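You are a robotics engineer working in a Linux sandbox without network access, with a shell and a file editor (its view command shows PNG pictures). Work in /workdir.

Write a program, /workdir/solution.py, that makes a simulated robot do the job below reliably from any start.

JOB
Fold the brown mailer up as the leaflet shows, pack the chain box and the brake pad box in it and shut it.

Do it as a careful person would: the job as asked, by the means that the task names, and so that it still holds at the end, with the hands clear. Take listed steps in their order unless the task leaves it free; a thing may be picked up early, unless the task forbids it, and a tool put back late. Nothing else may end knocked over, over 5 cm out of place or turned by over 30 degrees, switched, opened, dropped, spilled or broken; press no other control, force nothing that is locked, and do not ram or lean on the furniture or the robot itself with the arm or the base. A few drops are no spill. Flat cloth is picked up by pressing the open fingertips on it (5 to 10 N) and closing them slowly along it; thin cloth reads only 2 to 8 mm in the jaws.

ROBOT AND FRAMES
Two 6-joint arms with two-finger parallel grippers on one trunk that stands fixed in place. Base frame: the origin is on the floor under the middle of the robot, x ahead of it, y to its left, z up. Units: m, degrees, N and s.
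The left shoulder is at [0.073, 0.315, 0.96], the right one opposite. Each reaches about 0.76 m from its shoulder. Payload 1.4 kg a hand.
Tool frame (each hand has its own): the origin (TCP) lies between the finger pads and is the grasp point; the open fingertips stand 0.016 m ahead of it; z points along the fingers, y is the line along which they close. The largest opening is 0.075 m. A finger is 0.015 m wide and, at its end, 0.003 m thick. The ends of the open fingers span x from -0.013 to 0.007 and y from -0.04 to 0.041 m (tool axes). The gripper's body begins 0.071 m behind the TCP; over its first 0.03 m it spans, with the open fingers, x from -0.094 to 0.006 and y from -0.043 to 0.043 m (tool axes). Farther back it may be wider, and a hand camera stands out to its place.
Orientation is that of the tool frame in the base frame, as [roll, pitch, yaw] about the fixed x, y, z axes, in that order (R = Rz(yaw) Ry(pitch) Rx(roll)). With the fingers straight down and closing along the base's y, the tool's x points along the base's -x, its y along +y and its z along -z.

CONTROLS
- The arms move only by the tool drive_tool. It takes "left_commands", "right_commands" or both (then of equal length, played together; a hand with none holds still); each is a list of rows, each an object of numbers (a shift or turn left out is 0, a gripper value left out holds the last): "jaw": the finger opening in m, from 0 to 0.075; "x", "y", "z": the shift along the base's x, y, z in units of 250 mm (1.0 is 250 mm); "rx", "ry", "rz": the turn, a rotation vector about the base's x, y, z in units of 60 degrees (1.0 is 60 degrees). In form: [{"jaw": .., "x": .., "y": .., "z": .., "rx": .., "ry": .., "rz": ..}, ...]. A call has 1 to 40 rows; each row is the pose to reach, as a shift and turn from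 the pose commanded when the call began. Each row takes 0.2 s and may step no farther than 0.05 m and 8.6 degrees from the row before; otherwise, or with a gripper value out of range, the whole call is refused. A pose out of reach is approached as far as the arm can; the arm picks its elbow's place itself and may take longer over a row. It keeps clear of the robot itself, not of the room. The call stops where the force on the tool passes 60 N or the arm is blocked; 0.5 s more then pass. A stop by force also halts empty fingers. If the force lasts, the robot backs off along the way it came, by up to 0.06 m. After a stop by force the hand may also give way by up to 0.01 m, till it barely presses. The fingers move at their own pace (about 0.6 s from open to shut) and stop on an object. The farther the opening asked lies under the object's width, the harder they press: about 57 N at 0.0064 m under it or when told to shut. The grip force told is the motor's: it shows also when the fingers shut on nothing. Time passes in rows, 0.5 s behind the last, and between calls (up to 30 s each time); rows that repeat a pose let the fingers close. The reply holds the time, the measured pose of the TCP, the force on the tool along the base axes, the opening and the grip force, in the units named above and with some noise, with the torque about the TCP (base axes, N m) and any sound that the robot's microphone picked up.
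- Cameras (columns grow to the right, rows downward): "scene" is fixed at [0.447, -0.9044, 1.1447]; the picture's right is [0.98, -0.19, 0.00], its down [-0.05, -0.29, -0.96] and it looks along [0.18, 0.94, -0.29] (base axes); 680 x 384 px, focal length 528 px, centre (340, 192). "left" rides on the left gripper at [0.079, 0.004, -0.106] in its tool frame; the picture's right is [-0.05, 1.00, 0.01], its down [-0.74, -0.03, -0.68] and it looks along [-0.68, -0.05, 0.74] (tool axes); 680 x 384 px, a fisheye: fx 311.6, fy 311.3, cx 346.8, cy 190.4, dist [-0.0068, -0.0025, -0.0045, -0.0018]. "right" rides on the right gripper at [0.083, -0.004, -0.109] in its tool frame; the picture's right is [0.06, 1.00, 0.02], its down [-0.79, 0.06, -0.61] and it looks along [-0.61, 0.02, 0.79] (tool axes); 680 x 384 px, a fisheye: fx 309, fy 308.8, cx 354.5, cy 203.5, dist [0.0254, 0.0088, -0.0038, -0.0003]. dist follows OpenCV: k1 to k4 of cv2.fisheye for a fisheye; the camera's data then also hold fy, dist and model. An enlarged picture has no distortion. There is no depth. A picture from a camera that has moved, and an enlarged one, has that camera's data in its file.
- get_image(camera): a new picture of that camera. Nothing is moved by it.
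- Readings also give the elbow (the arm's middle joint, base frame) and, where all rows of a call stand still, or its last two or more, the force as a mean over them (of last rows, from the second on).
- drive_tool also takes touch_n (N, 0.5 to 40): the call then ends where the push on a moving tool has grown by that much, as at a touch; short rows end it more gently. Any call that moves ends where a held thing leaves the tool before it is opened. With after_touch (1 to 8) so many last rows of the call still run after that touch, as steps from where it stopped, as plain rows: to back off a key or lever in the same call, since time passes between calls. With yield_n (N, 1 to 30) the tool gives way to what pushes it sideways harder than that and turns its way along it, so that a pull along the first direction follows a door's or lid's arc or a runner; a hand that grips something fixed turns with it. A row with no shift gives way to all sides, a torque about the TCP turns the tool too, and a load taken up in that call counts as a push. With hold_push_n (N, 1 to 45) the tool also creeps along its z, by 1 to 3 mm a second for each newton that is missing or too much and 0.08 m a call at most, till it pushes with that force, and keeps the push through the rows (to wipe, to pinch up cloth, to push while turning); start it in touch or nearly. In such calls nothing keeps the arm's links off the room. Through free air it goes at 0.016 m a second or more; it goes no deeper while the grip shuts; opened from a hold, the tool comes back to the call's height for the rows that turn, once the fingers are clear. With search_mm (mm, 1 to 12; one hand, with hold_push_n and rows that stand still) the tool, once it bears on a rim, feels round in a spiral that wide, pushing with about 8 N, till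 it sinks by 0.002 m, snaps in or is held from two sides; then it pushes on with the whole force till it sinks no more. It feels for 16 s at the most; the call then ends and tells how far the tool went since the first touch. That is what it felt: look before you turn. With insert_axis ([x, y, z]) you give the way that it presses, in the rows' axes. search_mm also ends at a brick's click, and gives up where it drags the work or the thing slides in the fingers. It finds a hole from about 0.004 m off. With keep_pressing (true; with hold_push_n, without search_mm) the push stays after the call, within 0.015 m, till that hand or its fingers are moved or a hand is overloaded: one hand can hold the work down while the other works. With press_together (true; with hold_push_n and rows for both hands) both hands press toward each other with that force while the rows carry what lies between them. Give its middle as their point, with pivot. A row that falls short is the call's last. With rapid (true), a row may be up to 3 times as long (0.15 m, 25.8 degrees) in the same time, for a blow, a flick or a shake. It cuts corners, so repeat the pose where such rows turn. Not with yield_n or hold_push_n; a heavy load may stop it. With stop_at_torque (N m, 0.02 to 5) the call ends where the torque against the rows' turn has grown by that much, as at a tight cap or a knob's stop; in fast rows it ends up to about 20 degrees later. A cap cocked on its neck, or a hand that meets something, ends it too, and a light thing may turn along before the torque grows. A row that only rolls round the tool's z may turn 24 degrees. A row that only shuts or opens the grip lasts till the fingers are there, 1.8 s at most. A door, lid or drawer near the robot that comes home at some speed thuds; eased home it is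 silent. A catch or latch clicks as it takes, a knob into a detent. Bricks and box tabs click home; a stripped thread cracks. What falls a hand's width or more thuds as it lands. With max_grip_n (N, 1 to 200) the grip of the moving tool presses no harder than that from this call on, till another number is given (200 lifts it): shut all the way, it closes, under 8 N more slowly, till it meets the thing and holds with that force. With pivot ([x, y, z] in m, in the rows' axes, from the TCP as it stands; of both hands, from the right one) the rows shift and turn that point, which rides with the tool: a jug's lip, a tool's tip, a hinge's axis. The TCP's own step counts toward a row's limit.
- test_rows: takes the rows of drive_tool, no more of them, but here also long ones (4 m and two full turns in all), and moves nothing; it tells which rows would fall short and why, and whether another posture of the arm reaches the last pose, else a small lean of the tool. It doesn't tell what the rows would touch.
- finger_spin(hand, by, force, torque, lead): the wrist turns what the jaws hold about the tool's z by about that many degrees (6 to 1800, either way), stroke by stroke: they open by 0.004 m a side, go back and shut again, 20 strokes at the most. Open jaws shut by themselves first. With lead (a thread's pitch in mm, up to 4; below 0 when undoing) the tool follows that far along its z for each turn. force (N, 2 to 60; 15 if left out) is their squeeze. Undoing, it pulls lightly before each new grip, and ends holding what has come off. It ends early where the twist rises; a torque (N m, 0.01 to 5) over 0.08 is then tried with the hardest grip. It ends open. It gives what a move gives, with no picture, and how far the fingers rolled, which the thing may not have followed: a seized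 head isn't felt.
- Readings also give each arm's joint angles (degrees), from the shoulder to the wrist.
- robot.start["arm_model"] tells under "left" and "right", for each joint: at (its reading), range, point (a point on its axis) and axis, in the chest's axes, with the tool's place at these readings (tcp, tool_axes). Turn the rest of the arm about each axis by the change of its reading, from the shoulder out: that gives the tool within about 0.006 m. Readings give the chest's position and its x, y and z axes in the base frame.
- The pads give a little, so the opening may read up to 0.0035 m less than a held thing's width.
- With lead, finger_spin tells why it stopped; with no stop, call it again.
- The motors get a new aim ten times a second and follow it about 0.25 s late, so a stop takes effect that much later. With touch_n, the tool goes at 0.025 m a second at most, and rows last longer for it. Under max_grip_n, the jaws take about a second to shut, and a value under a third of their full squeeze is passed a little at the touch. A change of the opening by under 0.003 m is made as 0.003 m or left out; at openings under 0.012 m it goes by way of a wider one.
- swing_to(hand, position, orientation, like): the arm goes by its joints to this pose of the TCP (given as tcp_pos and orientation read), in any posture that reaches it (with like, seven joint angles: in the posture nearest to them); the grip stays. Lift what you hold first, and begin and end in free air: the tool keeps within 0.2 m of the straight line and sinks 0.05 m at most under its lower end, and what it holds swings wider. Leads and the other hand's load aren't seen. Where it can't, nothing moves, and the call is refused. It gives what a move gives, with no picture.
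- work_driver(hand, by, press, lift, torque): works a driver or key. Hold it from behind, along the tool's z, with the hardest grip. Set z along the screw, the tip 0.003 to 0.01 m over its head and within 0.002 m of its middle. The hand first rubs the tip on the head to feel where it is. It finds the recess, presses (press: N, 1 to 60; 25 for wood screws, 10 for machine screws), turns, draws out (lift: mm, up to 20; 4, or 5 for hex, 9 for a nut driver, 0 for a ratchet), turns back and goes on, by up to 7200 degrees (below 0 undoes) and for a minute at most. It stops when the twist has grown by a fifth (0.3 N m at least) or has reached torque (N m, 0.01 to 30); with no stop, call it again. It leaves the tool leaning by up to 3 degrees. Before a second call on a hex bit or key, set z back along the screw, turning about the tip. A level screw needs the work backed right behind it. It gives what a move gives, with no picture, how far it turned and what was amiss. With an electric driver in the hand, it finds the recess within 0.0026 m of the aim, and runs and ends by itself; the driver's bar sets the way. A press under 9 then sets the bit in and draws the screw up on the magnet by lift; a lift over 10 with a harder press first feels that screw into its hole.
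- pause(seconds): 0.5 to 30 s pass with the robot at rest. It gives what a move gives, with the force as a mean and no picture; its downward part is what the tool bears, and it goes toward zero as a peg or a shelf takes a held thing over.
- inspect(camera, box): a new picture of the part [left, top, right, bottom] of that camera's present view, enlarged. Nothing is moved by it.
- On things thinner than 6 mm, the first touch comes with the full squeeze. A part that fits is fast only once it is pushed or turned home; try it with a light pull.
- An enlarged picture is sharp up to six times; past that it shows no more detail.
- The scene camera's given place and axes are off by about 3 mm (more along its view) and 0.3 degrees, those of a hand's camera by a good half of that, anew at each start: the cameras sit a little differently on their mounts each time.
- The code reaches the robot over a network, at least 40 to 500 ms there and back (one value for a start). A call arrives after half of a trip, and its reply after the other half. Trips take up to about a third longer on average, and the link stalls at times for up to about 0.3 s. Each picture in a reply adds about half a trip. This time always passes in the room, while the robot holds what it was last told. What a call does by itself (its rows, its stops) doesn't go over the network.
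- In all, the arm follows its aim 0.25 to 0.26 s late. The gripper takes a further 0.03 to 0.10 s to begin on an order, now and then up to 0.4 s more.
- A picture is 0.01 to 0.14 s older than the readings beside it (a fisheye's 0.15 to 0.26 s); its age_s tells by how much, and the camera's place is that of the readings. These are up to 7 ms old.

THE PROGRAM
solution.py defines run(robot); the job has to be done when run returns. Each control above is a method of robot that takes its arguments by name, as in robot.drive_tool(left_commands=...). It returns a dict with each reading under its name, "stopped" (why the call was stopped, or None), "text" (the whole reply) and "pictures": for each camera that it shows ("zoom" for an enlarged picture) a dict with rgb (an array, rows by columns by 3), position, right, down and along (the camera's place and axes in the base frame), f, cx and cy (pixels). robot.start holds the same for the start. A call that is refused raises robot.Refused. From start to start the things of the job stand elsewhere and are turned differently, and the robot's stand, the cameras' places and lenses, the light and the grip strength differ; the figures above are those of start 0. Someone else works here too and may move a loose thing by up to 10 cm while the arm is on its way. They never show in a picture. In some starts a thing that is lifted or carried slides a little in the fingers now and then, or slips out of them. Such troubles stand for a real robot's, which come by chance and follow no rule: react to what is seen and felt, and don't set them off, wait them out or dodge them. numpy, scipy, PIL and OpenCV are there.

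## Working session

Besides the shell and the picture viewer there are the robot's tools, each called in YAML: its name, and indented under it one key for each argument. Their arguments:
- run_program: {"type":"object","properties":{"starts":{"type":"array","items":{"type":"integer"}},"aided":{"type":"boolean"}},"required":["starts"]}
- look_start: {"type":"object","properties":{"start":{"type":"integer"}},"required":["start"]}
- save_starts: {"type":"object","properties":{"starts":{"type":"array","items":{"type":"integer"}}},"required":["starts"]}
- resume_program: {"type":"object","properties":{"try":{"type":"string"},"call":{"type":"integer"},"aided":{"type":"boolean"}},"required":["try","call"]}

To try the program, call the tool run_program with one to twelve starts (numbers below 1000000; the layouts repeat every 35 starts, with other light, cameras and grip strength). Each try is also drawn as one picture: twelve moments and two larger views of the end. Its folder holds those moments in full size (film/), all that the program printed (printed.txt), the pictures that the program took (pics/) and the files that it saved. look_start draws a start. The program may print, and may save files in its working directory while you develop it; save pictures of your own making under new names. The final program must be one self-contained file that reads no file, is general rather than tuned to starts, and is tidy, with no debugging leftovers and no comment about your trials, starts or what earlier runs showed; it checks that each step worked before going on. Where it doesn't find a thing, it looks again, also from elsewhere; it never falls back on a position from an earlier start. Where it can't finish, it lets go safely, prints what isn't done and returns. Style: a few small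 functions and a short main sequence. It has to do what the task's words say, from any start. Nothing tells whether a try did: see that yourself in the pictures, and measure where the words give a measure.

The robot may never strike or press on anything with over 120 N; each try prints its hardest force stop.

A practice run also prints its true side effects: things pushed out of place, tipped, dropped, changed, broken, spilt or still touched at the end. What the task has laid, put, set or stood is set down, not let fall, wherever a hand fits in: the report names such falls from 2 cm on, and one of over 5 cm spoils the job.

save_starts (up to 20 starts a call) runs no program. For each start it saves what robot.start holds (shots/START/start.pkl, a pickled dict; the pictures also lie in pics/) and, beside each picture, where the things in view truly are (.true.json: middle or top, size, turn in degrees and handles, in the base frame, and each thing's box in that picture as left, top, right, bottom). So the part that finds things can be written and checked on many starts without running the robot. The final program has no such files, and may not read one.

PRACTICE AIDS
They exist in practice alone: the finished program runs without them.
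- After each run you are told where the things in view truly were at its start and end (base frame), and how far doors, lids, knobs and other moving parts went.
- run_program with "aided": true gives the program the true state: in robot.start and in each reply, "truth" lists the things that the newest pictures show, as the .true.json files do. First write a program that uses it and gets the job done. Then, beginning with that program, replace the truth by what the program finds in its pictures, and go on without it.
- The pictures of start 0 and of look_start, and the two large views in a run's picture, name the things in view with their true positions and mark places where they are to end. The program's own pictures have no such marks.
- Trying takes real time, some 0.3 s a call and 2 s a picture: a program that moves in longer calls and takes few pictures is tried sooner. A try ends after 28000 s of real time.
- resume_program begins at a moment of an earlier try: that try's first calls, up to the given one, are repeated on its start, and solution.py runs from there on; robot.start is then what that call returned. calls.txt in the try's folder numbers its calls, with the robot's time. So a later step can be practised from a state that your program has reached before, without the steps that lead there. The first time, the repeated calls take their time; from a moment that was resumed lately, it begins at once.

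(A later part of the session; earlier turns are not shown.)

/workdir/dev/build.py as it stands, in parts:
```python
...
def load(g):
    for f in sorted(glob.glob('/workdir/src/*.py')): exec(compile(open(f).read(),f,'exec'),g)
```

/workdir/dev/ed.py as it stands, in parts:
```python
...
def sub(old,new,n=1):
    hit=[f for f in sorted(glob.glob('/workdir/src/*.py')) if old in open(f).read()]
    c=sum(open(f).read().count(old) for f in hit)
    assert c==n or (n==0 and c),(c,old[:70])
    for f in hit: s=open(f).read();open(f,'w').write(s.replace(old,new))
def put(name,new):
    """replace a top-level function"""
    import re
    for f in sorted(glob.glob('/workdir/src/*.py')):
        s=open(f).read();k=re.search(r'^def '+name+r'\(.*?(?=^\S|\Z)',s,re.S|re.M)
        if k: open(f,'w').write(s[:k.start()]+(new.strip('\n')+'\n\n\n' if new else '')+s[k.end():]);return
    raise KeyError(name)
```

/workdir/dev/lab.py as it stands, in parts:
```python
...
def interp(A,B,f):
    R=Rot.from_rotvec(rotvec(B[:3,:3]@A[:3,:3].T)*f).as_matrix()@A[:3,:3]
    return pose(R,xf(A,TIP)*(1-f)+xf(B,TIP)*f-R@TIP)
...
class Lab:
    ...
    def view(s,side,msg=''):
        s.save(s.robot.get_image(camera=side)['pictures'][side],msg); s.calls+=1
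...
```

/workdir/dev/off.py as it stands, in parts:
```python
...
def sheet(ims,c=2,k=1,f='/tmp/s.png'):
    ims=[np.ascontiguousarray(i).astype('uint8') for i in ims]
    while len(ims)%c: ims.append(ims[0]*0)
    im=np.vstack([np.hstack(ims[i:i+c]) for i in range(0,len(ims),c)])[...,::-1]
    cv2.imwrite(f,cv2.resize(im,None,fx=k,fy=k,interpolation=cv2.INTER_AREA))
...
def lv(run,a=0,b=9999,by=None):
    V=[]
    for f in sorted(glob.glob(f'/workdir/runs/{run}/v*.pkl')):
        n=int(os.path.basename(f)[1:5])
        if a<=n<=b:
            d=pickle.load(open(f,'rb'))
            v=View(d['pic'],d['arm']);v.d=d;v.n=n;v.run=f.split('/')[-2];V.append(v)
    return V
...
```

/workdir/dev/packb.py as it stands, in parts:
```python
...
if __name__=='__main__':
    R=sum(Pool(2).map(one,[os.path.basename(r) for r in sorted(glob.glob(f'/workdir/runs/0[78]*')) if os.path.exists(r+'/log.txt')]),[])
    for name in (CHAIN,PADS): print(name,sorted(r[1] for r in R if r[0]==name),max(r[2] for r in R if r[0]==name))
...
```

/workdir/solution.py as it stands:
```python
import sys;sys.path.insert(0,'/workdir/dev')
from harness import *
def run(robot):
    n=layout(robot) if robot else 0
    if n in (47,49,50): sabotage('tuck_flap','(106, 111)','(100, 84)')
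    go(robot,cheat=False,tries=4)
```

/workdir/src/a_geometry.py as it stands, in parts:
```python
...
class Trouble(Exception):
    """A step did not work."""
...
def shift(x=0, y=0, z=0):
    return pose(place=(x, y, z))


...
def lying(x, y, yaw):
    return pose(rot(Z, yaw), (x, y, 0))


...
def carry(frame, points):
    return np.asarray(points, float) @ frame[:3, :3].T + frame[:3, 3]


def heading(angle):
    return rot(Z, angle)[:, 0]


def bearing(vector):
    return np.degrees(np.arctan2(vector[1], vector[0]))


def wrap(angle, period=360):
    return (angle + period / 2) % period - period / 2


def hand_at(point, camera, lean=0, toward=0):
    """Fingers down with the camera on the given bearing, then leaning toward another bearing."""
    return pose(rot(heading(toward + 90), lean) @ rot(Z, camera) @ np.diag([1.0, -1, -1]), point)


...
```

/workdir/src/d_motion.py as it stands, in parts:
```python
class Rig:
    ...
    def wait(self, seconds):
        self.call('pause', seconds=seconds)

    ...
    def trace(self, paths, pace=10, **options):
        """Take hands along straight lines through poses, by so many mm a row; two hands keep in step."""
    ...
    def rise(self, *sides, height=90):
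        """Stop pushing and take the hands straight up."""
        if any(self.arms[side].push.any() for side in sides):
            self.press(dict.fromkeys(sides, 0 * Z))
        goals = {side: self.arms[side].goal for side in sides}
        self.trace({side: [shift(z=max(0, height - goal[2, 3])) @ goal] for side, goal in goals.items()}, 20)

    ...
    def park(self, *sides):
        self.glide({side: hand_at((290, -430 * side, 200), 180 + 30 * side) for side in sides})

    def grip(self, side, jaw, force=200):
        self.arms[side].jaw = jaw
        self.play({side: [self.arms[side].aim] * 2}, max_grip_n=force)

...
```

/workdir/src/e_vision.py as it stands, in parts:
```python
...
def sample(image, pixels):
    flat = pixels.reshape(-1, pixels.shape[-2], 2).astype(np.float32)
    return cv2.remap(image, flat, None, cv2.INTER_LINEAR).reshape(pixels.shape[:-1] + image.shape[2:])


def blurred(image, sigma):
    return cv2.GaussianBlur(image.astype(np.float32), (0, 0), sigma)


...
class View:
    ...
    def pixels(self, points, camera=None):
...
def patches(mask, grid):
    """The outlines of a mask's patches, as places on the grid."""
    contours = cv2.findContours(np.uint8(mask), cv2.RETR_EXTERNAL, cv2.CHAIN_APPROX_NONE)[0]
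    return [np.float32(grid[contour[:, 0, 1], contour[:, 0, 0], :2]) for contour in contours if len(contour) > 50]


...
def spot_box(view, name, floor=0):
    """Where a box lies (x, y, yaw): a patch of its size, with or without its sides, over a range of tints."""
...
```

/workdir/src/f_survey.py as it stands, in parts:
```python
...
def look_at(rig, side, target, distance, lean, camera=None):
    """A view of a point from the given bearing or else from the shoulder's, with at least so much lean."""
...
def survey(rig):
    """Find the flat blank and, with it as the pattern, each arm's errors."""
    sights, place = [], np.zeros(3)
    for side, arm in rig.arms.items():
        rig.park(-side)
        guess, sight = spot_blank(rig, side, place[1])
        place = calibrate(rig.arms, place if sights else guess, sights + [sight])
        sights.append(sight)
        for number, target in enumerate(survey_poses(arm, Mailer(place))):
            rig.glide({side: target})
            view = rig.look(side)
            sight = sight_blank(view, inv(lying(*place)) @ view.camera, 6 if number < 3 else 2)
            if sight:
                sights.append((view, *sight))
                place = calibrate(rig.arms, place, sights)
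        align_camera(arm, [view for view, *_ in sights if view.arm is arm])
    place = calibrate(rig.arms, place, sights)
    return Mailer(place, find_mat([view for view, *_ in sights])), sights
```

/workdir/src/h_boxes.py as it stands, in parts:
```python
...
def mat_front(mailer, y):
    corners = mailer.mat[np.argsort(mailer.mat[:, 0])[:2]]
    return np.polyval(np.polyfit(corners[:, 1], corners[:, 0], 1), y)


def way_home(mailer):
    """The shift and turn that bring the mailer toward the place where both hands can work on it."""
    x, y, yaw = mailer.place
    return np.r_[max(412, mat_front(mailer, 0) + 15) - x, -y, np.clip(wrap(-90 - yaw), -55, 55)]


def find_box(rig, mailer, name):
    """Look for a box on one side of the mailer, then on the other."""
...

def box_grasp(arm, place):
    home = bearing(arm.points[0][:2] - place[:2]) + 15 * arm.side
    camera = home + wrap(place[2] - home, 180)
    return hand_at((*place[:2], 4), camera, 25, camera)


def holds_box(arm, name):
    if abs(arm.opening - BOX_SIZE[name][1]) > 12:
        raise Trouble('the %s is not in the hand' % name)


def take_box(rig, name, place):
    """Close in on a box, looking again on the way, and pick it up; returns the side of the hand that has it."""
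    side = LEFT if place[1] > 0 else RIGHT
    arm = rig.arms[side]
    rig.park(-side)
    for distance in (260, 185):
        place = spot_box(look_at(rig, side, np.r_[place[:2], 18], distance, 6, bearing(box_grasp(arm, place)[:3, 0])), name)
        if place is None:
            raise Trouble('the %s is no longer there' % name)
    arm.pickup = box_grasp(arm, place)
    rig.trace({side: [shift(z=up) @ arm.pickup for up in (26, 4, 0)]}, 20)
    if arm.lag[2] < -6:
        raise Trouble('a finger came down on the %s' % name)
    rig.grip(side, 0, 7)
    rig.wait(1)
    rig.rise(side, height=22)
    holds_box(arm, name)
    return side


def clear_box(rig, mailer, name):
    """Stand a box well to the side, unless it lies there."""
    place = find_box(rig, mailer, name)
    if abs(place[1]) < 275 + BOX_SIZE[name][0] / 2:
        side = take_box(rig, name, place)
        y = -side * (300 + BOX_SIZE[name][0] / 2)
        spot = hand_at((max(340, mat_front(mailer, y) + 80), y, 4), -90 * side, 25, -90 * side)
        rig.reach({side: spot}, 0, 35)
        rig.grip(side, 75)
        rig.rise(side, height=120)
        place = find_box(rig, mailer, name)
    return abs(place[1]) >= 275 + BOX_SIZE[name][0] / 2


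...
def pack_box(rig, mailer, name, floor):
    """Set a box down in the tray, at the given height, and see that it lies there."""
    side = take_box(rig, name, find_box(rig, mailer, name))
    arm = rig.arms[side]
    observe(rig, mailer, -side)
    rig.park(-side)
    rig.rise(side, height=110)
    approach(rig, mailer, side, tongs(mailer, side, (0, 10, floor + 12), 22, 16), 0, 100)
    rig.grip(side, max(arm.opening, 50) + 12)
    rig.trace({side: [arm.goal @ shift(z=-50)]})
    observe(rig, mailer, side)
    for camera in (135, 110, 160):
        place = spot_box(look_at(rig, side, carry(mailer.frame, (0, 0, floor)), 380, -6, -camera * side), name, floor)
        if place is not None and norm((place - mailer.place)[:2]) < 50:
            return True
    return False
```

View /workdir/runs/082_start41/film.png

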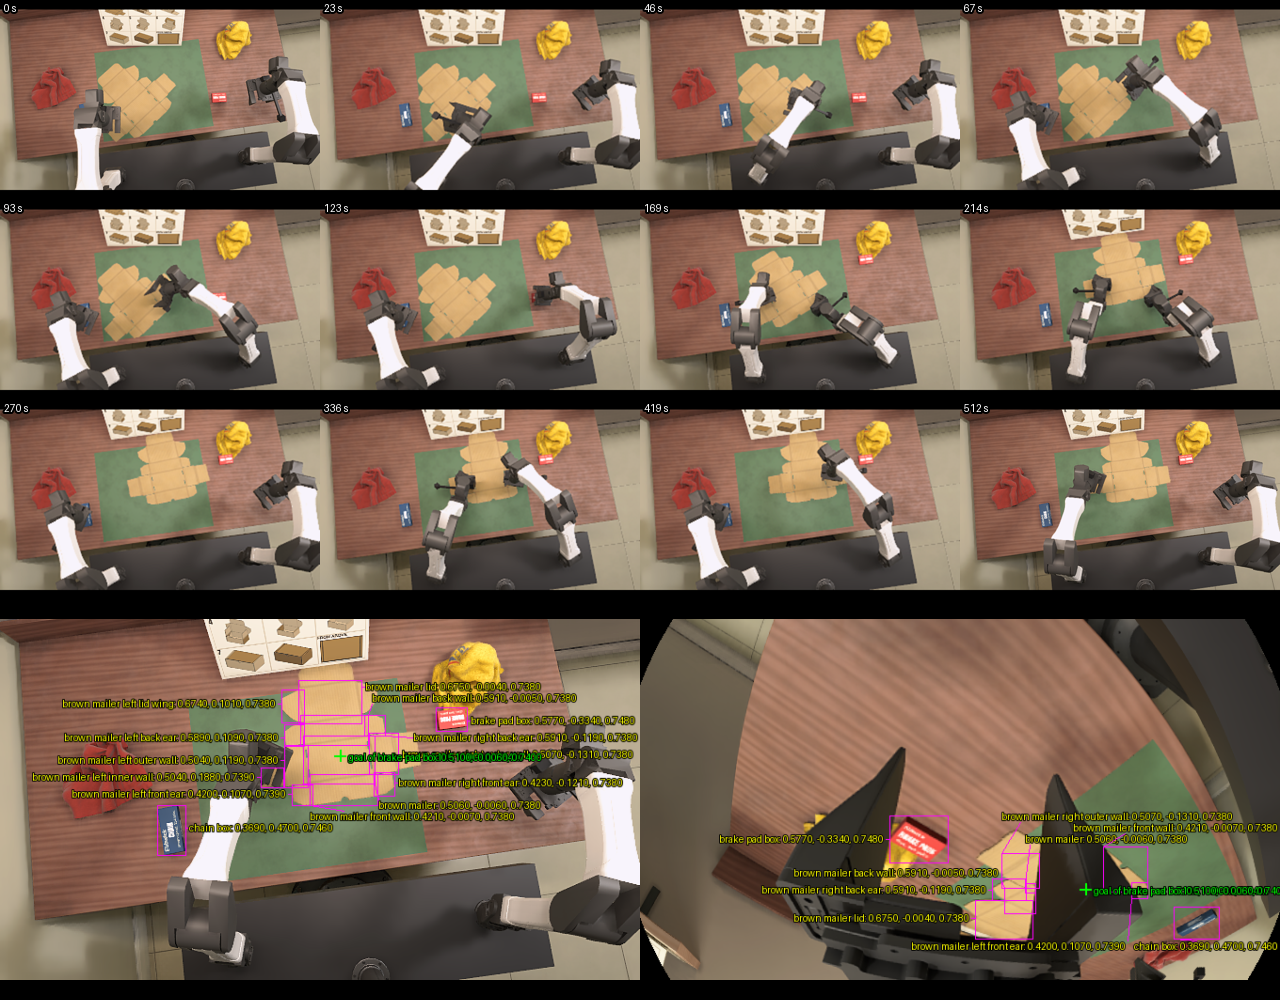

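```bash
cd /workdir/dev && cat ed.py && python - <<'E'
from off import *
def find_mat2(views, place):
    votes = sum(sample(view.mat - 0.7 * (view.rgb.max(2) > 60), view.pixels(GRID)) for view in views)
    edge = carry(lying(*place), BLANK_EDGE)[:, None, :2]
    outlines = [o for o in patches(blurred(votes > 0.1, 3) > 0.5, GRID) if norm(o - edge, axis=2).min() < 25]
    return cv2.boxPoints(cv2.minAreaRect(np.vstack(outlines))).astype(float),votes
seen=set();ims=[]
for run in sorted(glob.glob('/workdir/runs/0[78]*'))[::-1]:
    r=run.split('/')[-1];st=r.split('start')[1]
    fs=sorted(glob.glob(run+'/v*.pkl'))
    if st in seen or len(fs)<22 or not fs[0].endswith(('v0005.pkl','v0006.pkl','v0007.pkl')): continue
    d=pickle.load(open(fs[21],'rb'))
    if d['m'] is None: continue
    seen.add(st)
    m=d['m'];V=[v for v in lv(r,0,66) if v.d['m'] is None]
    old=[round(mat_front(m,y)) for y in (-340,0,360)]
    m.mat,votes=find_mat2(V,m.place);q=cv2.minAreaRect(np.float32(m.mat))
    print(r,np.round(q[0]),np.round(sorted(q[1])),round(q[2],1),old,[round(mat_front(m,y)) for y in (-340,0,360)])
    if st in('41','16','6','0'): ims.append(np.dstack([255*(votes>.1)]*3))
sheet(ims,2,2)
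E
```

```text
import glob
def sub(old,new,n=1):
    hit=[f for f in sorted(glob.glob('/workdir/src/*.py')) if old in open(f).read()]
    c=sum(open(f).read().count(old) for f in hit)
    assert c==n or (n==0 and c),(c,old[:70])
    for f in hit: s=open(f).read();open(f,'w').write(s.replace(old,new))
def put(name,new):
    """replace a top-level function"""
    import re
    for f in sorted(glob.glob('/workdir/src/*.py')):
        s=open(f).read();k=re.search(r'^def '+name+r'\(.*?(?=^\S|\Z)',s,re.S|re.M)
        if k: open(f,'w').write(s[:k.start()]+(new.strip('\n')+'\n\n\n' if new else '')+s[k.end():]);return
    raise KeyError(name)
082_start50 [519. -63.] [490. 587.] 86.2 [255, 277, 301] [255, 277, 301]
082_start49 [469. -91.] [489. 593.] 88.1 [216, 227, 239] [216, 227, 239]
082_start48 [484.  88.] [490. 605.] 3.1 [262, 244, 224] [262, 244, 224]
082_start47 [585.  61.] [490. 586.] 4.4 [369, 346, 322] [370, 344, 316]
082_start45 [462.  46.] [488. 579.] 3.7 [243, 221, 198] [243, 221, 198]
082_start44 [491.  76.] [492. 603.] 5.1 [275, 248, 219] [281, 251, 218]
082_start43 [571.  69.] [493. 588.] 3.3 [343, 338, 332] [347, 328, 307]
082_start42 [538. -84.] [489. 590.] 85.6 [273, 298, 325] [273, 299, 326]
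082_start41 [464. 100.] [488. 560.] -0.0 [500, 500, 500] [220, 220, 220]
082_start34 [584. -13.] [489. 579.] 4.5 [369, 336, 302] [365, 338, 309]
082_start32 [570. 100.] [484. 584.] -0.0 [332, 332, 332] [328, 328, 328]
079_start8 [570.  72.] [488. 583.] 3.8 [343, 338, 333] [353, 331, 307]
079_start3 [499. 144.] [481. 588.] 7.6 [314, 272, 228] [321, 276, 228]
079_start28 [ 472. -104.] [486. 583.] 86.4 [214, 236, 258] [214, 236, 258]
079_start27 [483.  60.] [491. 581.] 2.8 [257, 240, 223] [257, 240, 223]
079_start26 [599.  19.] [480. 583.] 1.6 [378, 364, 349] [369, 360, 350]
079_start25 [536.  80.] [489. 588.] 2.2 [307, 294, 281] [307, 294, 280]
079_start23 [525.  -7.] [487. 583.] 6.0 [315, 279, 241] [315, 279, 241]
079_start18 [542.   6.] [493. 580.] 3.0 [313, 295, 276] [313, 295, 276]
079_start16 [510.  14.] [508. 588.] 90.0 [256, 256, 256] [256, 256, 256]
079_start12 [585.  58.] [491. 580.] 4.0 [368, 344, 318] [367, 343, 318]
078_start22 [527. -15.] [494. 590.] 86.6 [261, 281, 302] [261, 281, 302]
078_start21 [504. -34.] [488. 596.] -0.0 [260, 260, 260] [260, 260, 260]
078_start20 [497. -28.] [483. 587.] 3.7 [275, 253, 229] [275, 253, 229]
078_start19 [559.  34.] [490. 600.] 2.9 [333, 316, 297] [333, 316, 297]
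078_start17 [582.   3.] [481. 574.] 89.2 [336, 343, 350] [337, 341, 346]
078_start15 [521. -61.] [488. 577.] 86.3 [260, 279, 299] [259, 280, 304]
077_start6 [462.  98.] [484. 572.] -0.0 [220, 220, 220] [220, 220, 220]
077_start5 [531.  19.] [492. 587.] 86.7 [263, 283, 304] [263, 283, 304]
077_start4 [603. -11.] [484. 585.] 87.2 [345, 362, 379] [345, 362, 379]
077_start2 [533.  58.] [490. 588.] 5.0 [321, 292, 260] [321, 292, 260]
077_start14 [470. -89.] [485. 588.] 87.6 [217, 231, 246] [217, 231, 246]
077_start11 [548.  -5.] [492. 594.] 84.0 [265, 301, 339] [265, 301, 339]
076_start7 [539. -83.] [495. 594.] 85.1 [269, 298, 329] [269, 298, 329]
076_start31 [462. -96.] [492. 591.] 84.8 [191, 222, 255] [193, 224, 256]
076_start24 [593.  26.] [479. 579.] 83.0 [299, 345, 394] [306, 348, 392]
076_start13 [485.  86.] [494. 593.] 2.9 [260, 242, 224] [259, 242, 224]
076_start0 [640. 113.] [492. 583.] 0.5 [398, 394, 391] [398, 394, 391]
```

```bash
cd /workdir/dev && python - <<'E'
from ed import *
put('find_mat','''
def find_mat(views, place):
    """The corners of the mat, from the parts of it that show around the blank."""
    votes = sum(sample(view.mat - 0.7 * (view.rgb.max(2) > 60), view.pixels(GRID)) for view in views)
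    edge = carry(lying(*place), BLANK_EDGE)[:, None, :2]
    parts = [part for part in patches(blurred(votes > 0.1, 3) > 0.5, GRID) if norm(part - edge, axis=2).min() < 25]
    return cv2.boxPoints(cv2.minAreaRect(np.vstack(parts))).astype(float)
''')
sub("find_mat([view for view, *_ in sights]))","find_mat([view for view, *_ in sights], place))")
sub("max(412, mat_front(mailer, 0) + 15) - x","412 - x")
sub("max(340, mat_front(mailer, y) + 80)","np.clip(mat_front(mailer, y) + 80, 340, 480)")
E
cat ../runs/082_start45/log.txt | tail -30; cat chk.py dry.py
```

```text
  #226 see[-1.3  1.   0.5] fw=84/85 bw=83/82 lfe=-7/-8 rfe=-9/-8 rw=16/16 
  #243 see[-1.2  0.5  0.6] fw=84/85 bw=78/76 lfe=-7/-8 lbe=84/82 rfe=-9/-8 rw=16/16 
S8 @243 folding the left front ear
  #260 see[-0.8  0.7  0.6] fw=78/80 bw=78/76 lfe=88/86 lbe=84/82 rfe=-9/-8 rw=16/16 
S9 @260 folding the right back ear
  #268 see[ 0.2 -0.4 -0.1] fw=78/80 bw=78/76 lfe=88/86 lbe=84/82 rfe=-9/-8 rw=16/16 
  #285 see[-0.1 -0.2  0.2] fw=78/80 bw=78/75 lfe=88/86 lbe=84/82 rfe=-9/-8 rbe=88/83 rw=16/16 
S10 @285 folding the right front ear
  #302 see[0.2 0.9 0.1] fw=78/81 bw=78/75 lfe=88/86 lbe=84/82 rfe=90/85 rbe=88/83 rw=16/16 
S11 @302 locking the right inner wall
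  #332 see[-0.5 -0.   0.6] fw=88/86 bw=84/83 lfe=88/86 lbe=84/82 rfe=90/85 rbe=88/83 rw=2/1 row=4/-0 rwt=13/22 riw=9/4 
  >>#369 heard: click, click
  #375 see[ 1.3 -0.4 -0.1] lfe=88/86 lbe=84/81 rw=2/1 
S12 @375 locking the left inner wall
  #382 see[ 0.1 -0.2  0.4] lfe=88/86 lbe=84/82 lw=-7/1 rw=2/1 
  #397 see[0.6 1.9 0.3] lfe=88/86 lbe=84/82 lw=-7/1 low=2/3 lwt=16/9 liw=-2/1 rw=2/1 
  >>#431 heard: click, click
  #438 see[-0.7 -0.3  0.2] lw=-7/1 rw=2/1 
S13 @438 packing the chain box
  >>#449 left hand OOR: row 3 (row 3: the arm would meet the robot's body; short by 0.007 m and 5.0 degrees)
  trouble @449 a finger came down on the chain box
  #456 see[0.6 0.7 0.1] lw=-7/1 rw=2/1 
  >>#468 left hand OOR: row 3 (row 3: the arm would meet the robot's body; short by 0.007 m and 5.0 degrees)
  trouble @468 a finger came down on the chain box
  #475 see[1.4 0.3 0. ] lw=-7/1 rw=2/1 
  >>#487 left hand OOR: row 3 (row 3: the arm would meet the robot's body; short by 0.007 m and 5.0 degrees)
  trouble @487 a finger came down on the chain box
  #494 see[0.6 0.4 0.3] lw=-7/1 rw=2/1 
  >>#506 left hand OOR: row 3 (row 3: the arm would meet the robot's body; short by 0.006 m and 5.0 degrees)
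  trouble @506 a finger came down on the chain box
from off import *
np.set_printoptions(precision=0)
SHORT=lambda n:''.join(w[0] for w in n.split()) if n!='floor' else 'fl'
s0=pickle.load(open('/workdir/shots/0/start.pkl','rb'));ARMS={k:Arm(s0,k) for k in (LEFT,RIGHT)}
def box(P,lo,hi):
    d=np.maximum(np.stack(lo,-1)-P,P-np.stack(hi,-1));return norm(np.maximum(d,0),axis=-1)+np.minimum(d.max(-1),0)
def hand_sdf(P,jaw):
    """P in tip frame; returns dict part->distance"""
    x,y,h=P[:,0],abs(P[:,1]),-P[:,2];Q=np.c_[x,y,h];o=np.ones(len(P))
    t=np.interp(h,[0,28,66,80],[2.5,6.7,21,21]);x0=np.interp(h,[0,62,75],[-5.5,-56,-89]);x1=np.interp(h,[0,80],[5.5,11])
    D={'fing':box(Q,[x0,o*jaw/2,0*o],[x1,jaw/2+t,80*o]),'body':box(Q,[-95.5,-50,80],[5,43,115])}
    d=np.c_[np.hypot(x+45.5,y)-31,abs(h-170)-55];D['wrist']=norm(np.maximum(d,0),axis=1)+np.minimum(d.max(1),0)
    D['cam']=np.minimum(box(Q,[-20,-9,128],[85,6,140]),norm(Q-(88,0,132),axis=1)-24)
    return D
_g=np.stack(np.meshgrid(np.arange(-230,231,3.),np.arange(-120,280,3.)),-1).reshape(-1,2)
PTS={}
for n,p in PANELS.items():
    e=np.vstack([a+r*np.linspace(0,1,40)[:,None] for a,r,_ in zip(*sides_of(p[3]))]);q=np.vstack([_g[outside(p[3],_g)<0],e]);PTS[n]=np.c_[q,np.full(len(q),1.5)]
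def hand_pts(jaw): return np.array([(x,y*sg,-h) for sg in(1,-1) for x,y,h in[(11,jaw/2+21,66),(-56,jaw/2+21,62),(-89,jaw/2+21,75),(-95,43,80),(5,43,80),(88,20,132),(110,0,132),(88,0,110),(-45,31,220),(-76,0,220)]])
def check(m,side,T,ch={},jaw=0,label='',thr=10):
    q,mg=ARMS[side].solve(T);F=m.folds(ch);o=[]
    for n,P in PTS.items():
        Q=carry(inv(T)@m.frame@F[n],P);D=hand_sdf(Q,jaw);k=min(D,key=lambda k:D[k].min());d=D[k].min()-1.5
        if d<thr: o.append(f'{SHORT(n)}:{k}{d:.0f}'+(f'@{-Q[D[k].argmin(),2]:.0f}' if k=='fing' else ''))
    low=carry(T,hand_pts(jaw));pts=ARMS[side].chain(q)[1]
    print(f'{label:8s} m{mg:4.0f} q{q} low{low[:,2].min():4.0f} j4z{pts[3,2]-740:4.0f} x{low[:,0].min():4.0f}',*o)
_c=np.stack(np.meshgrid(np.arange(-100,116,5.),np.arange(-55,56,5.),-np.arange(78,230,5.)),-1).reshape(-1,3)
_D=hand_sdf(_c,0);BODY=_c[np.minimum(np.minimum(_D['body'],_D['wrist']),_D['cam'])<1]
def wound(side,T,F):
    a=ARMS[side];q=a.solve(T)[0];h,p,ax=a.chain(q);return a.true_pose(q+GIVE*(np.cross(ax,h[:3,3]-p)@F)/1000)
def gap(A,B):
    D=hand_sdf(carry(inv(A)@B,BODY),0);return min(D[k].min() for k in('body','wrist','cam'))
def cyl(P,a,b,r):
    u=(b-a)/norm(b-a);t=(P-(a+b)/2)@u;d=np.c_[norm(P-(a+b)/2-t[:,None]*u,axis=1)-r,abs(t)-norm(b-a)/2];return norm(np.maximum(d,0),axis=1)+np.minimum(d.max(1),0)
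def arm_sdf(side,T,q,W,jaw):
    a=ARMS[side];h,p,ax=a.chain(q+a.slack(q,a.errors));p=carry(T@inv(h),p);c=carry(T,(-45.5,0,-182.3));u=(p[4]-c)/norm(p[4]-c)
    D=hand_sdf(carry(inv(T),W),jaw);D['j5']=cyl(W,c+30*u,c+100*u,32);D['fore']=np.minimum(cyl(W,p[2],p[3],38),norm(W-p[3],axis=1)-45)
    return D,c+85*u
def clear(m,side,T,ch={},jaw=0,touch=(),other=None,step=3,hmin=35):
    q,mg=ARMS[side].solve(T);F=m.folds(ch);o={'lim':mg,'J3':q[2]-55}
    names=np.concatenate([[n]*len(P[::step]) for n,P in PTS.items()]);W=np.vstack([carry(m.frame@F[n],P[::step]) for n,P in PTS.items()])
    D,j5=arm_sdf(side,T,q,W,jaw);h=-carry(inv(T),W)[:,2]
    D['fing']=np.where(np.isin(names,touch)&(h<hmin),99,D['fing']+8*np.isin(names,touch))
    for k,d in D.items(): o[SHORT(names[d.argmin()])+':'+k]=d.min()-1.5
    P=carry(T,np.vstack([hand_pts(jaw),BODY[::11]]));o['mat']=min(P[:,2].min(),j5[2]-35);o['plat']=np.maximum(P[:,0]-172,P[:,2]-118).min()
    if other is not None: o['arms']=gap(T,other)-45
    return o
def show(o,thr=14): return ' '.join(f'{k}{v:.0f}' for k,v in sorted(o.items(),key=lambda e:e[1]) if v<thr)
def best(m,side,make,grid,ch={},jaw=0,touch=(),other=None,top=4,label='',**kw):
    R=[]
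    for g in grid:
        T=make(*g)
        if ARMS[side].solve(T)[1]<3: continue
        o=clear(m,side,T,ch,jaw,touch,other,**kw);R.append((min(o.values()),g,o))
    R.sort(key=lambda r:-r[0]);print(label,' | '.join(f"{g} {v:.0f} {show(o,v+3)}" for v,g,o in R[:top]))
BODY=BODY[::3]
def balls(side,T,q):
    a=ARMS[side];h,p,ax=a.chain(q+a.slack(q,a.errors));p=carry(T@inv(h),p);c=carry(T,(-45.5,0,-182.3));u=(p[4]-c)/norm(p[4]-c)
    B=[(p[3],45)]+[(p[3]+t*(p[2]-p[3]),38) for t in(.15,.3,.5)]+[(c+k*u,34) for k in(40,60,80)]+[(carry(T,(-45.5,0,-k)),32) for k in(130,160,190,205)]+[(carry(T,(x,y,-97)),20) for x in(-80,-45,-10) for y in(-28,28)]+[(carry(T,(88,0,-132)),24)]
    return np.array([b[0] for b in B]),np.array([b[1] for b in B])
def armgap(s,T,q,T2,q2):
    A,ra=balls(s,T,q);B,rb=balls(-s,T2,q2);D=norm(A[:,None]-B,axis=2)-ra[:,None]-rb;return D.min(),np.unravel_index(D.argmin(),D.shape)
def stream(f):
    with open(f,'rb') as g:
        while g.peek(1): yield pickle.load(g)
def cem(f,lo,hi,n=60,it=10,seed=0):
    r=np.random.default_rng(seed);lo,hi=np.array(lo,float),np.array(hi,float);G=r.uniform(lo,hi,(3*n,len(lo)));R=[]
    for _ in range(it):
        for g in G.round():
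            o=f(*g);R.append((min(o.values()),g,o))
        R.sort(key=lambda r:-r[0]);B=np.array([x[1] for x in R[:12]]);G=r.multivariate_normal(B.mean(0),1.5*np.cov(B.T)+.5*np.eye(len(lo)),n).clip(lo,hi)
    print(R[0][1],round(R[0][0]),show(R[0][2],R[0][0]+10))
"""python dry.py CALL : dry-run solution.py from the newest checkpoint with that call number (kinematics only)"""
import sys,os;os.chdir('/tmp');sys.path.insert(0,'/workdir/dev')
import chk,harness as h
from harness import *
if '/' in sys.argv[1]:
    r,c=sys.argv[1].split('/');k,d,H.m,hh=[e for e in stream(glob.glob(f'/workdir/runs/{r}*/ck.pkl')[0]) if e[3]['n']<=int(c)][-1]
else: f=max(glob.glob(f'/workdir/ck/*_{sys.argv[1]}_*.pkl'),key=os.path.getmtime);k,d,H.m,hh=pickle.load(open(f,'rb'))
rig=H.rig=Rig.__new__(Rig);rig.__dict__.update(d);H.n=hh['n'];H.truth={};H.extra=hh['extra']
H.t=0
rig.robot=type('R',(),dict(Refused=KeyError))
for a in rig.arms.values():
    if not hasattr(a,'push'): a.push=a.load=np.zeros(3)
if len(sys.argv)>2: H.m.place=np.array(eval(sys.argv[2]),float)
seen={};chk.ARMS.update(rig.arms)
def where():
    fr=sys._getframe(2);st=[]
    while fr:
        if fr.f_code.co_name not in('play','<module>','<lambda>','run','go','attempt','logged'): st.append(f'{fr.f_code.co_name}:{fr.f_lineno}')
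        fr=fr.f_back
    return '/'.join(st[::-1][:3])
_step=Arm.step_to
def step_to(a,aim):
    _step(a,aim);a.joints=aim;a.reading=shift(*.8*a.load)@a.chain(aim)[0];a.opening=max(a.jaw,getattr(H,'held',0))
    T=a.correction(aim)@a.order;P=carry(T,chk.BODY[::3]);o=rig.arms[-a.side]
    vals={'platform':np.maximum(P[:,0]-172,P[:,2]-118).min()-8,'mat':carry(a.goal,np.vstack([chk.hand_pts(a.jaw),chk.BODY[::3]]))[:,2].min()-6,'arms':chk.gap(T,o.correction(o.aim)@o.order)-50 if norm(T[:3,3]-o.goal[:3,3])<330 else 99,'motors':chk.armgap(a.side,a.goal,aim,o.goal,o.aim)[0]-8,
          'J3':aim[2]-60,'limit':min((aim-a.range[:,0]).min(),(a.range[:,1]-aim).min())-8}
    fr=sys._getframe(1);names=set()
    while fr: names.add(fr.f_code.co_name);fr=fr.f_back
    free=names&{'approach','withdraw','glide','rise','reach'}
    if norm(a.goal[:2,3]-H.m.place[:2])<330:
        F=H.m.folds();W=np.vstack([carry(H.m.frame@F[n],P[::5]) for n,P in chk.PTS.items()]);N=np.concatenate([[n]*len(P[::5]) for n,P in chk.PTS.items()])
        for k,d in chk.arm_sdf(a.side,a.goal,aim,W,a.opening)[0].items():
            if k=='fing':
                if not free: continue
                d=np.where(carry(inv(a.goal),W)[:,2]>-12,99,d)
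            vals[chk.SHORT(N[d.argmin()])+':'+k]=d.min()-1.5-6
    for n,v in vals.items():
        if v<0: key=(where(),a.name,n);seen[key]=min(v,seen.get(key,0))
Arm.step_to=step_to
def call(s,*a,**k): H.n+=1;s.clicks+=2*(sys._getframe(2).f_code.co_name=='seat_tabs');return dict(stopped=None,text='')
Rig.call=call
h.begin=lambda r:(rig,H.m)
for n in('tab','zoom','shot','mark','peek','sync','log'): setattr(h,n,lambda *a,**k:None)
Rig.look=lambda s,side:None
h.scan_crease=lambda m,v,n:m.angles[n];h.fit_mailer=lambda m,*a:(m,1);h.holds_box=h.autock=lambda *a:None;h.note=lambda *a:"trouble" in a[0] and print(*a);h.search_blank=lambda v:H.m.place;H.last=None
BOX=eval(os.environ.get('BOX','((400,380,80),(400,-350,90))'))
h.spot_box=lambda v,name,floor=0:H.m.place if floor else np.array(BOX[name!=CHAIN],float)
h.sync=h.shot=lambda *a:None
for k,v in dict(came_in={},clicks=0).items(): rig.__dict__.setdefault(k,v)
if not hasattr(H.m,'mat'): H.m.mat=np.array([(280,-300),(280,300),(780,300),(780,-300.)])
H.step=hh.get('step');H.held=8
g={};exec(compile(open('/workdir/solution.py').read(),'solution.py','exec'),g)
try: g['run'](None)
finally:
    out={}
    for (w,a,n),v in seen.items():
        if v<-float(os.environ.get("THR",3)): d=out.setdefault(w.split("/")[0]+" "+a[0],{});d[n]=min(round(v),d.get(n,0))
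    for k,d in out.items(): print(k,*[f"{n}{v}" for n,v in d.items()])
    print('calls',H.n)
```

View /workdir/runs/082_start45/film.png

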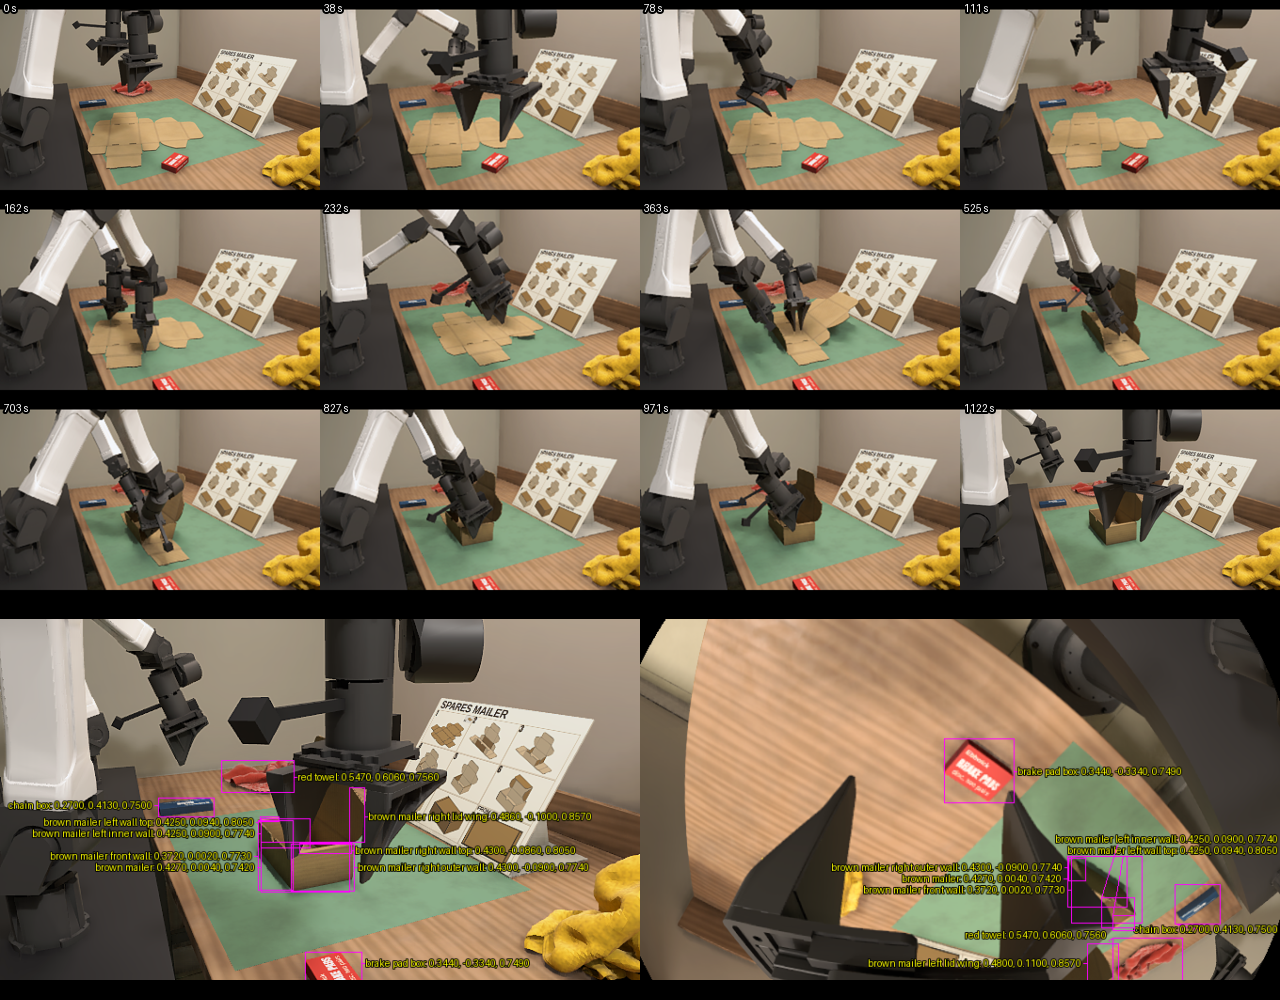

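```bash
cd /workdir/dev && python - <<'E'
from ed import *
put('box_grasp','''
def box_grasp(arm, place):
    """The camera's bearing and the lean of a hand that takes a box; near the robot there is no room to lean."""
    home = bearing(arm.points[0][:2] - place[:2]) + 15 * arm.side
    camera = home + wrap(place[2] - home, 180)
    return camera, np.interp(place[0] + 135 * heading(camera)[0], (150, 200), (3, 25))
''')
put('take_box','''
def take_box(rig, name, place):
    """Close in on a box, looking again on the way, and pick it up; returns the hand's side and lean."""
    side = LEFT if place[1] > 0 else RIGHT
    arm = rig.arms[side]
    rig.park(-side)
    for distance in (260, 185):
        place = spot_box(look_at(rig, side, np.r_[place[:2], 18], distance, 6, box_grasp(arm, place)[0]), name)
        if place is None:
            raise Trouble('the %s is no longer there' % name)
    camera, lean = box_grasp(arm, place)
    arm.pickup = hand_at((*place[:2], 4), camera, lean, camera)
    rig.trace({side: [shift(z=up) @ arm.pickup for up in (26, 4, 0)]}, 20)
    if arm.lag[2] < -6:
        raise Trouble('a finger came down on the %s' % name)
    rig.grip(side, 0, 7)
    rig.wait(1)
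    rig.rise(side, height=22)
    holds_box(arm, name)
    return side, lean
''')
sub("        side = take_box(rig, name, place)","        side, lean = take_box(rig, name, place)")
sub("-90 * side, 25, -90 * side)","-90 * side, lean, -90 * side)")
sub("    side = take_box(rig, name, find_box(rig, mailer, name))","    side, lean = take_box(rig, name, find_box(rig, mailer, name))")
sub("floor + 12), 22, 16)","floor + 12), lean - 3, 16)")
E
grep -n "S18" -A30 ../runs/082_start46/log.txt | cut -c1-200; cat tr; grep -c "left the tool" ../runs/0[78]*/log.txt | grep -v ':0'
```

```text
50:S18 @601 shutting the lid
51-  #607 see[ 0.5 -0.4 -0.4] l=-3/-1 tf=53/53 lw=96/94 rw=98/94 
52-  >>#620 stopped in row 1 (right hand): the held thing left the tool; the commanded pose is now the measured one
53-  >>#636 stopped in row 5 (right hand): the held thing left the tool; the commanded pose is now the measured one
54-  #649 see[-0.9  0.2 -0.8] l=33/39 tf=56/57 lw=96/94 rw=98/94 
55-  not done @649 [428.5   7.4 -81.6] M[0.3 0.9 0.8] lbe=90 lfe=90 liw=94 low=90 lwt=86 lw=94 rfe=90 riw=93 row=90 rwt=86 rw=94 tf=57
56-  #653 see[-0.8  2.7 -0.9] l=33/39 tf=56/57 lw=96/94 rw=98/94 
57-  trouble @657 the holding hand slipped off
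58-  #665 see[-1.2  3.2 -0.9] l=33/32 tf=56/57 lw=96/94 rw=98/94 
59-  trouble @668 the holding hand slipped off
60-  #676 see[ 0.   0.1 -0.9] l=33/32 tf=56/57 lw=96/94 rw=98/94 
61-  #682 see[ 0.5  2.2 -0.2] l=33/32 tf=56/57 lw=96/94 rw=98/94 
62-  trouble @683 a place is out of reach for the right hand
#!/bin/bash
# tr [first last] : trace lines of the newest run that changed something
d=$(ls -d /workdir/runs/* | tail -1); [ -n "$3" ] && d=/workdir/runs/$3
cut -d' ' -f1,3- $d/trace.txt | grep -v '^#[0-9]* | $' | awk -v a=${1:-0} -v b=${2:-99999} '{n=substr($1,2)+0; if(n>=a&&n<=b)print}'
../runs/072_start0/log.txt:2
../runs/072_start13/log.txt:1
../runs/072_start24/log.txt:1
../runs/077_start11/log.txt:2
../runs/077_start8/log.txt:1
../runs/078_start8/log.txt:1
../runs/079_start16/log.txt:1
../runs/079_start18/log.txt:1
../runs/079_start23/log.txt:1
../runs/079_start27/log.txt:2
../runs/079_start28/log.txt:1
../runs/079_start3/log.txt:3
../runs/079_start8/log.txt:2
../runs/082_start34/log.txt:1
../runs/082_start43/log.txt:2
../runs/082_start44/log.txt:1
../runs/082_start46/log.txt:2
```

```bash
cd /workdir/dev && ./tr 601 683 082_start46 | cut -c1-170; grep "left the tool" -B1 ../runs/0{79,82}*/trace.txt | grep -v "left the tool" | grep -v '^--' | awk '{print $1,$2}' | cut -c9-
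```

```text
#602 L[-186 -15 130] e[-1 0 0] w6 R[211 9 254] e[0 -2 1] w75 | 
#603 L[-93 0 65] e[-1 0 1] w6 | 
#604 L[-100 -10 52] e[-8 -10 -12] p[0 0 -28] w8 | liw=94
#605 R[171 15 196] e[-1 -1 2] w75 | 
#608 R[186 -16 130] e[1 -1 0] w50 | 
#609 R[15 60 210] e[0 -1 2] w50 | 
#610 R[15 49 201] e[0 -1 0] w50 | 
#611 R[14 34 194] e[-1 1 1] w50 | tf=57 l=5
#612 R[15 26 186] e[0 1 2] w50 | tf=64 l=7
#613 R[15 21 177] e[0 -1 1] p[0 0 -1] w50 | tf=73 l=9 bw=91
#614 R[15 20 169] e[0 -1 3] p[0 0 -1] w50 | tf=82
#615 R[16 19 158] e[1 -3 1] p[0 0 -2] w50 | tf=96
#616 R[14 16 139] e[-1 4 4] p[0 1 -2] w50 | tf=108 l=11
#617 R[14 3 127] e[-1 3 0] p[1 0 -3] w50 | tf=112 l=23
#618 L[-100 -11 52] e[-8 -10 -12] p[0 0 -28] w7 R[15 -7 119] e[0 1 0] p[1 0 -4] w50 | l=31
#619 R[16 -16 109] e[1 -3 -3] p[1 -1 -5] w50 | tf=108 l=43
#620 L[-89 2 65] e[3 2 1] p[0 0 -28] w6 R[15 -19 105] e[0 -3 -2] p[1 0 -5] w50 | l=48
#620 >> stopped in row 1 (right hand): the held thing left the tool; the commanded pose is now the measured one
#621 L[-149 -59 18] e[-57 -59 -47] p[0 0 -28] w6 R[18 -21 101] e[3 -5 -5] p[1 0 -5] w50 | tf=105 l=50
#622 R[20 -23 96] e[5 -5 -7] p[1 1 -4] w49 | M[413 13 -84] l=56
#623 R[21 -18 96] e[6 1 -5] p[0 2 -4] w48 | M[419 13 -83] l=57
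#624 R[18 -18 96] e[3 3 -1] p[-1 3 -3] w48 | M[424 15 -83] tf=102
#625 R[15 -17 95] e[0 5 2] p[-2 2 -4] w48 | M[426 17 -83]
#626 R[13 -18 93] e[-2 5 6] p[-2 2 -5] w48 | fw=91
#627 R[11 -19 90] e[-4 7 10] p[-2 1 -6] w49 | M[427 19 -83] tf=106
#628 L[-99 -7 58] e[-7 -6 -7] w6 | 
#629 L[-185 -15 129] e[0 0 0] w6 | 
#630 L[-185 -15 130] e[0 0 0] w0 | 
#632 L[-62 -2 127] e[0 0 0] w0 | 
#633 L[-59 -8 114] e[3 7 5] w0 | 
#634 L[-56 -9 110] e[6 13 11] p[-1 -1 -1] w0 | 
#635 L[-55 -12 105] e[7 13 14] p[-2 -4 -3] w0 | 
#636 L[-45 -16 112] e[17 9 21] p[-2 -4 -3] w0 R[23 -29 96] e[-24 14 -11] w48 | M[419 15 -81] tf=98
#636 >> stopped in row 5 (right hand): the held thing left the tool; the commanded pose is now the measured one
#637 L[-69 -67 77] e[-7 -42 -13] p[-2 -4 -4] w0 R[49 -43 105] e[2 0 -2] w48 | M[424 14 -82] tf=74 l=61
#638 R[187 -15 129] e[2 0 -1] w48 | 
#639 L[-69 -68 67] e[-7 -40 -13] p[-2 -4 -4] w0 | tf=64 l=39
#640 L[-64 -44 62] e[-2 -15 -7] p[-1 1 -2] w0 | M[429 12 -83]
#641 L[-74 -53 52] e[-12 -24 -17] p[0 0 -8] w0 | 
#643 L[-59 -42 66] e[3 -13 -3] w0 | M[431 9 -83]
#644 L[-180 -25 131] e[5 -10 1] w0 | M[429 7 -81]
#646 R[173 16 193] e[1 -1 -1] w75 | tf=57
#647 R[172 17 194] e[0 0 0] w75 | 
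#651 L[-192 -28 131] e[5 -10 1] w0 R[187 4 182] e[1 0 0] w75 | 
#654 L[-180 -24 129] e[5 -9 -1] w6 R[190 4 182] e[1 0 0] w75 | 
#655 L[-184 -15 131] e[1 0 1] w6 | 
#656 L[-92 0 65] e[0 0 1] w6 | l=32
#657 L[-156 -61 14] e[-64 -61 -50] p[0 0 -28] w6 | 
#660 L[-95 -1 61] e[-3 -1 -3] w6 | 
#661 L[-185 -15 128] e[0 0 -2] w6 | 
#663 R[188 4 182] e[1 0 0] w75 | 
#667 L[-91 0 66] e[1 0 1] w6 | 
#668 L[-155 -62 15] e[-63 -61 -49] p[0 0 -28] w6 | 
#671 L[-94 -1 62] e[-2 -1 -2] w6 | 
#672 L[-185 -16 129] e[0 -1 -1] w6 | 
#674 R[187 4 181] e[0 0 -1] w75 | 
#677 R[183 4 181] e[0 0 -1] w75 | 
#678 L[-92 0 65] e[0 0 0] w6 | 
#679 L[-100 -11 52] e[-8 -11 -13] p[0 0 -28] w8 | M[427 7 -81]
#680 R[187 5 182] e[0 0 0] w75 | 
#683 L[-97 -9 52] e[-8 -11 -13] p[0 0 -28] w8 R[185 -15 131] e[0 0 1] w50 | 
079_start16/trace.txt-#651 approach/withdraw/press
079_start18/trace.txt-#593 tuck_flap/labour/trace
079_start23/trace.txt-#80 clear_box/reach/glide
079_start27/trace.txt-#465 pack_box/approach/glide
079_start27/trace.txt-#640 tuck_flap/labour/trace
079_start28/trace.txt-#671 tuck_flap/labour/trace
079_start3/trace.txt-#92 clear_box/reach/glide
079_start3/trace.txt-#642 tuck_flap/labour/trace
079_start3/trace.txt-#644 tuck_flap/labour/trace
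079_start8/trace.txt-#504 pack_box/approach/glide
079_start8/trace.txt-#680 tuck_flap/labour/trace
082_start34/trace.txt-#636 tuck_flap/labour/trace
082_start43/trace.txt-#656 tuck_flap/labour/trace
082_start43/trace.txt-#658 tuck_flap/labour/trace
082_start44/trace.txt-#621 shut_lid/ease/trace
082_start46/trace.txt-#620 tuck_flap/labour/trace
082_start46/trace.txt-#636 shut_lid/ease/trace
```

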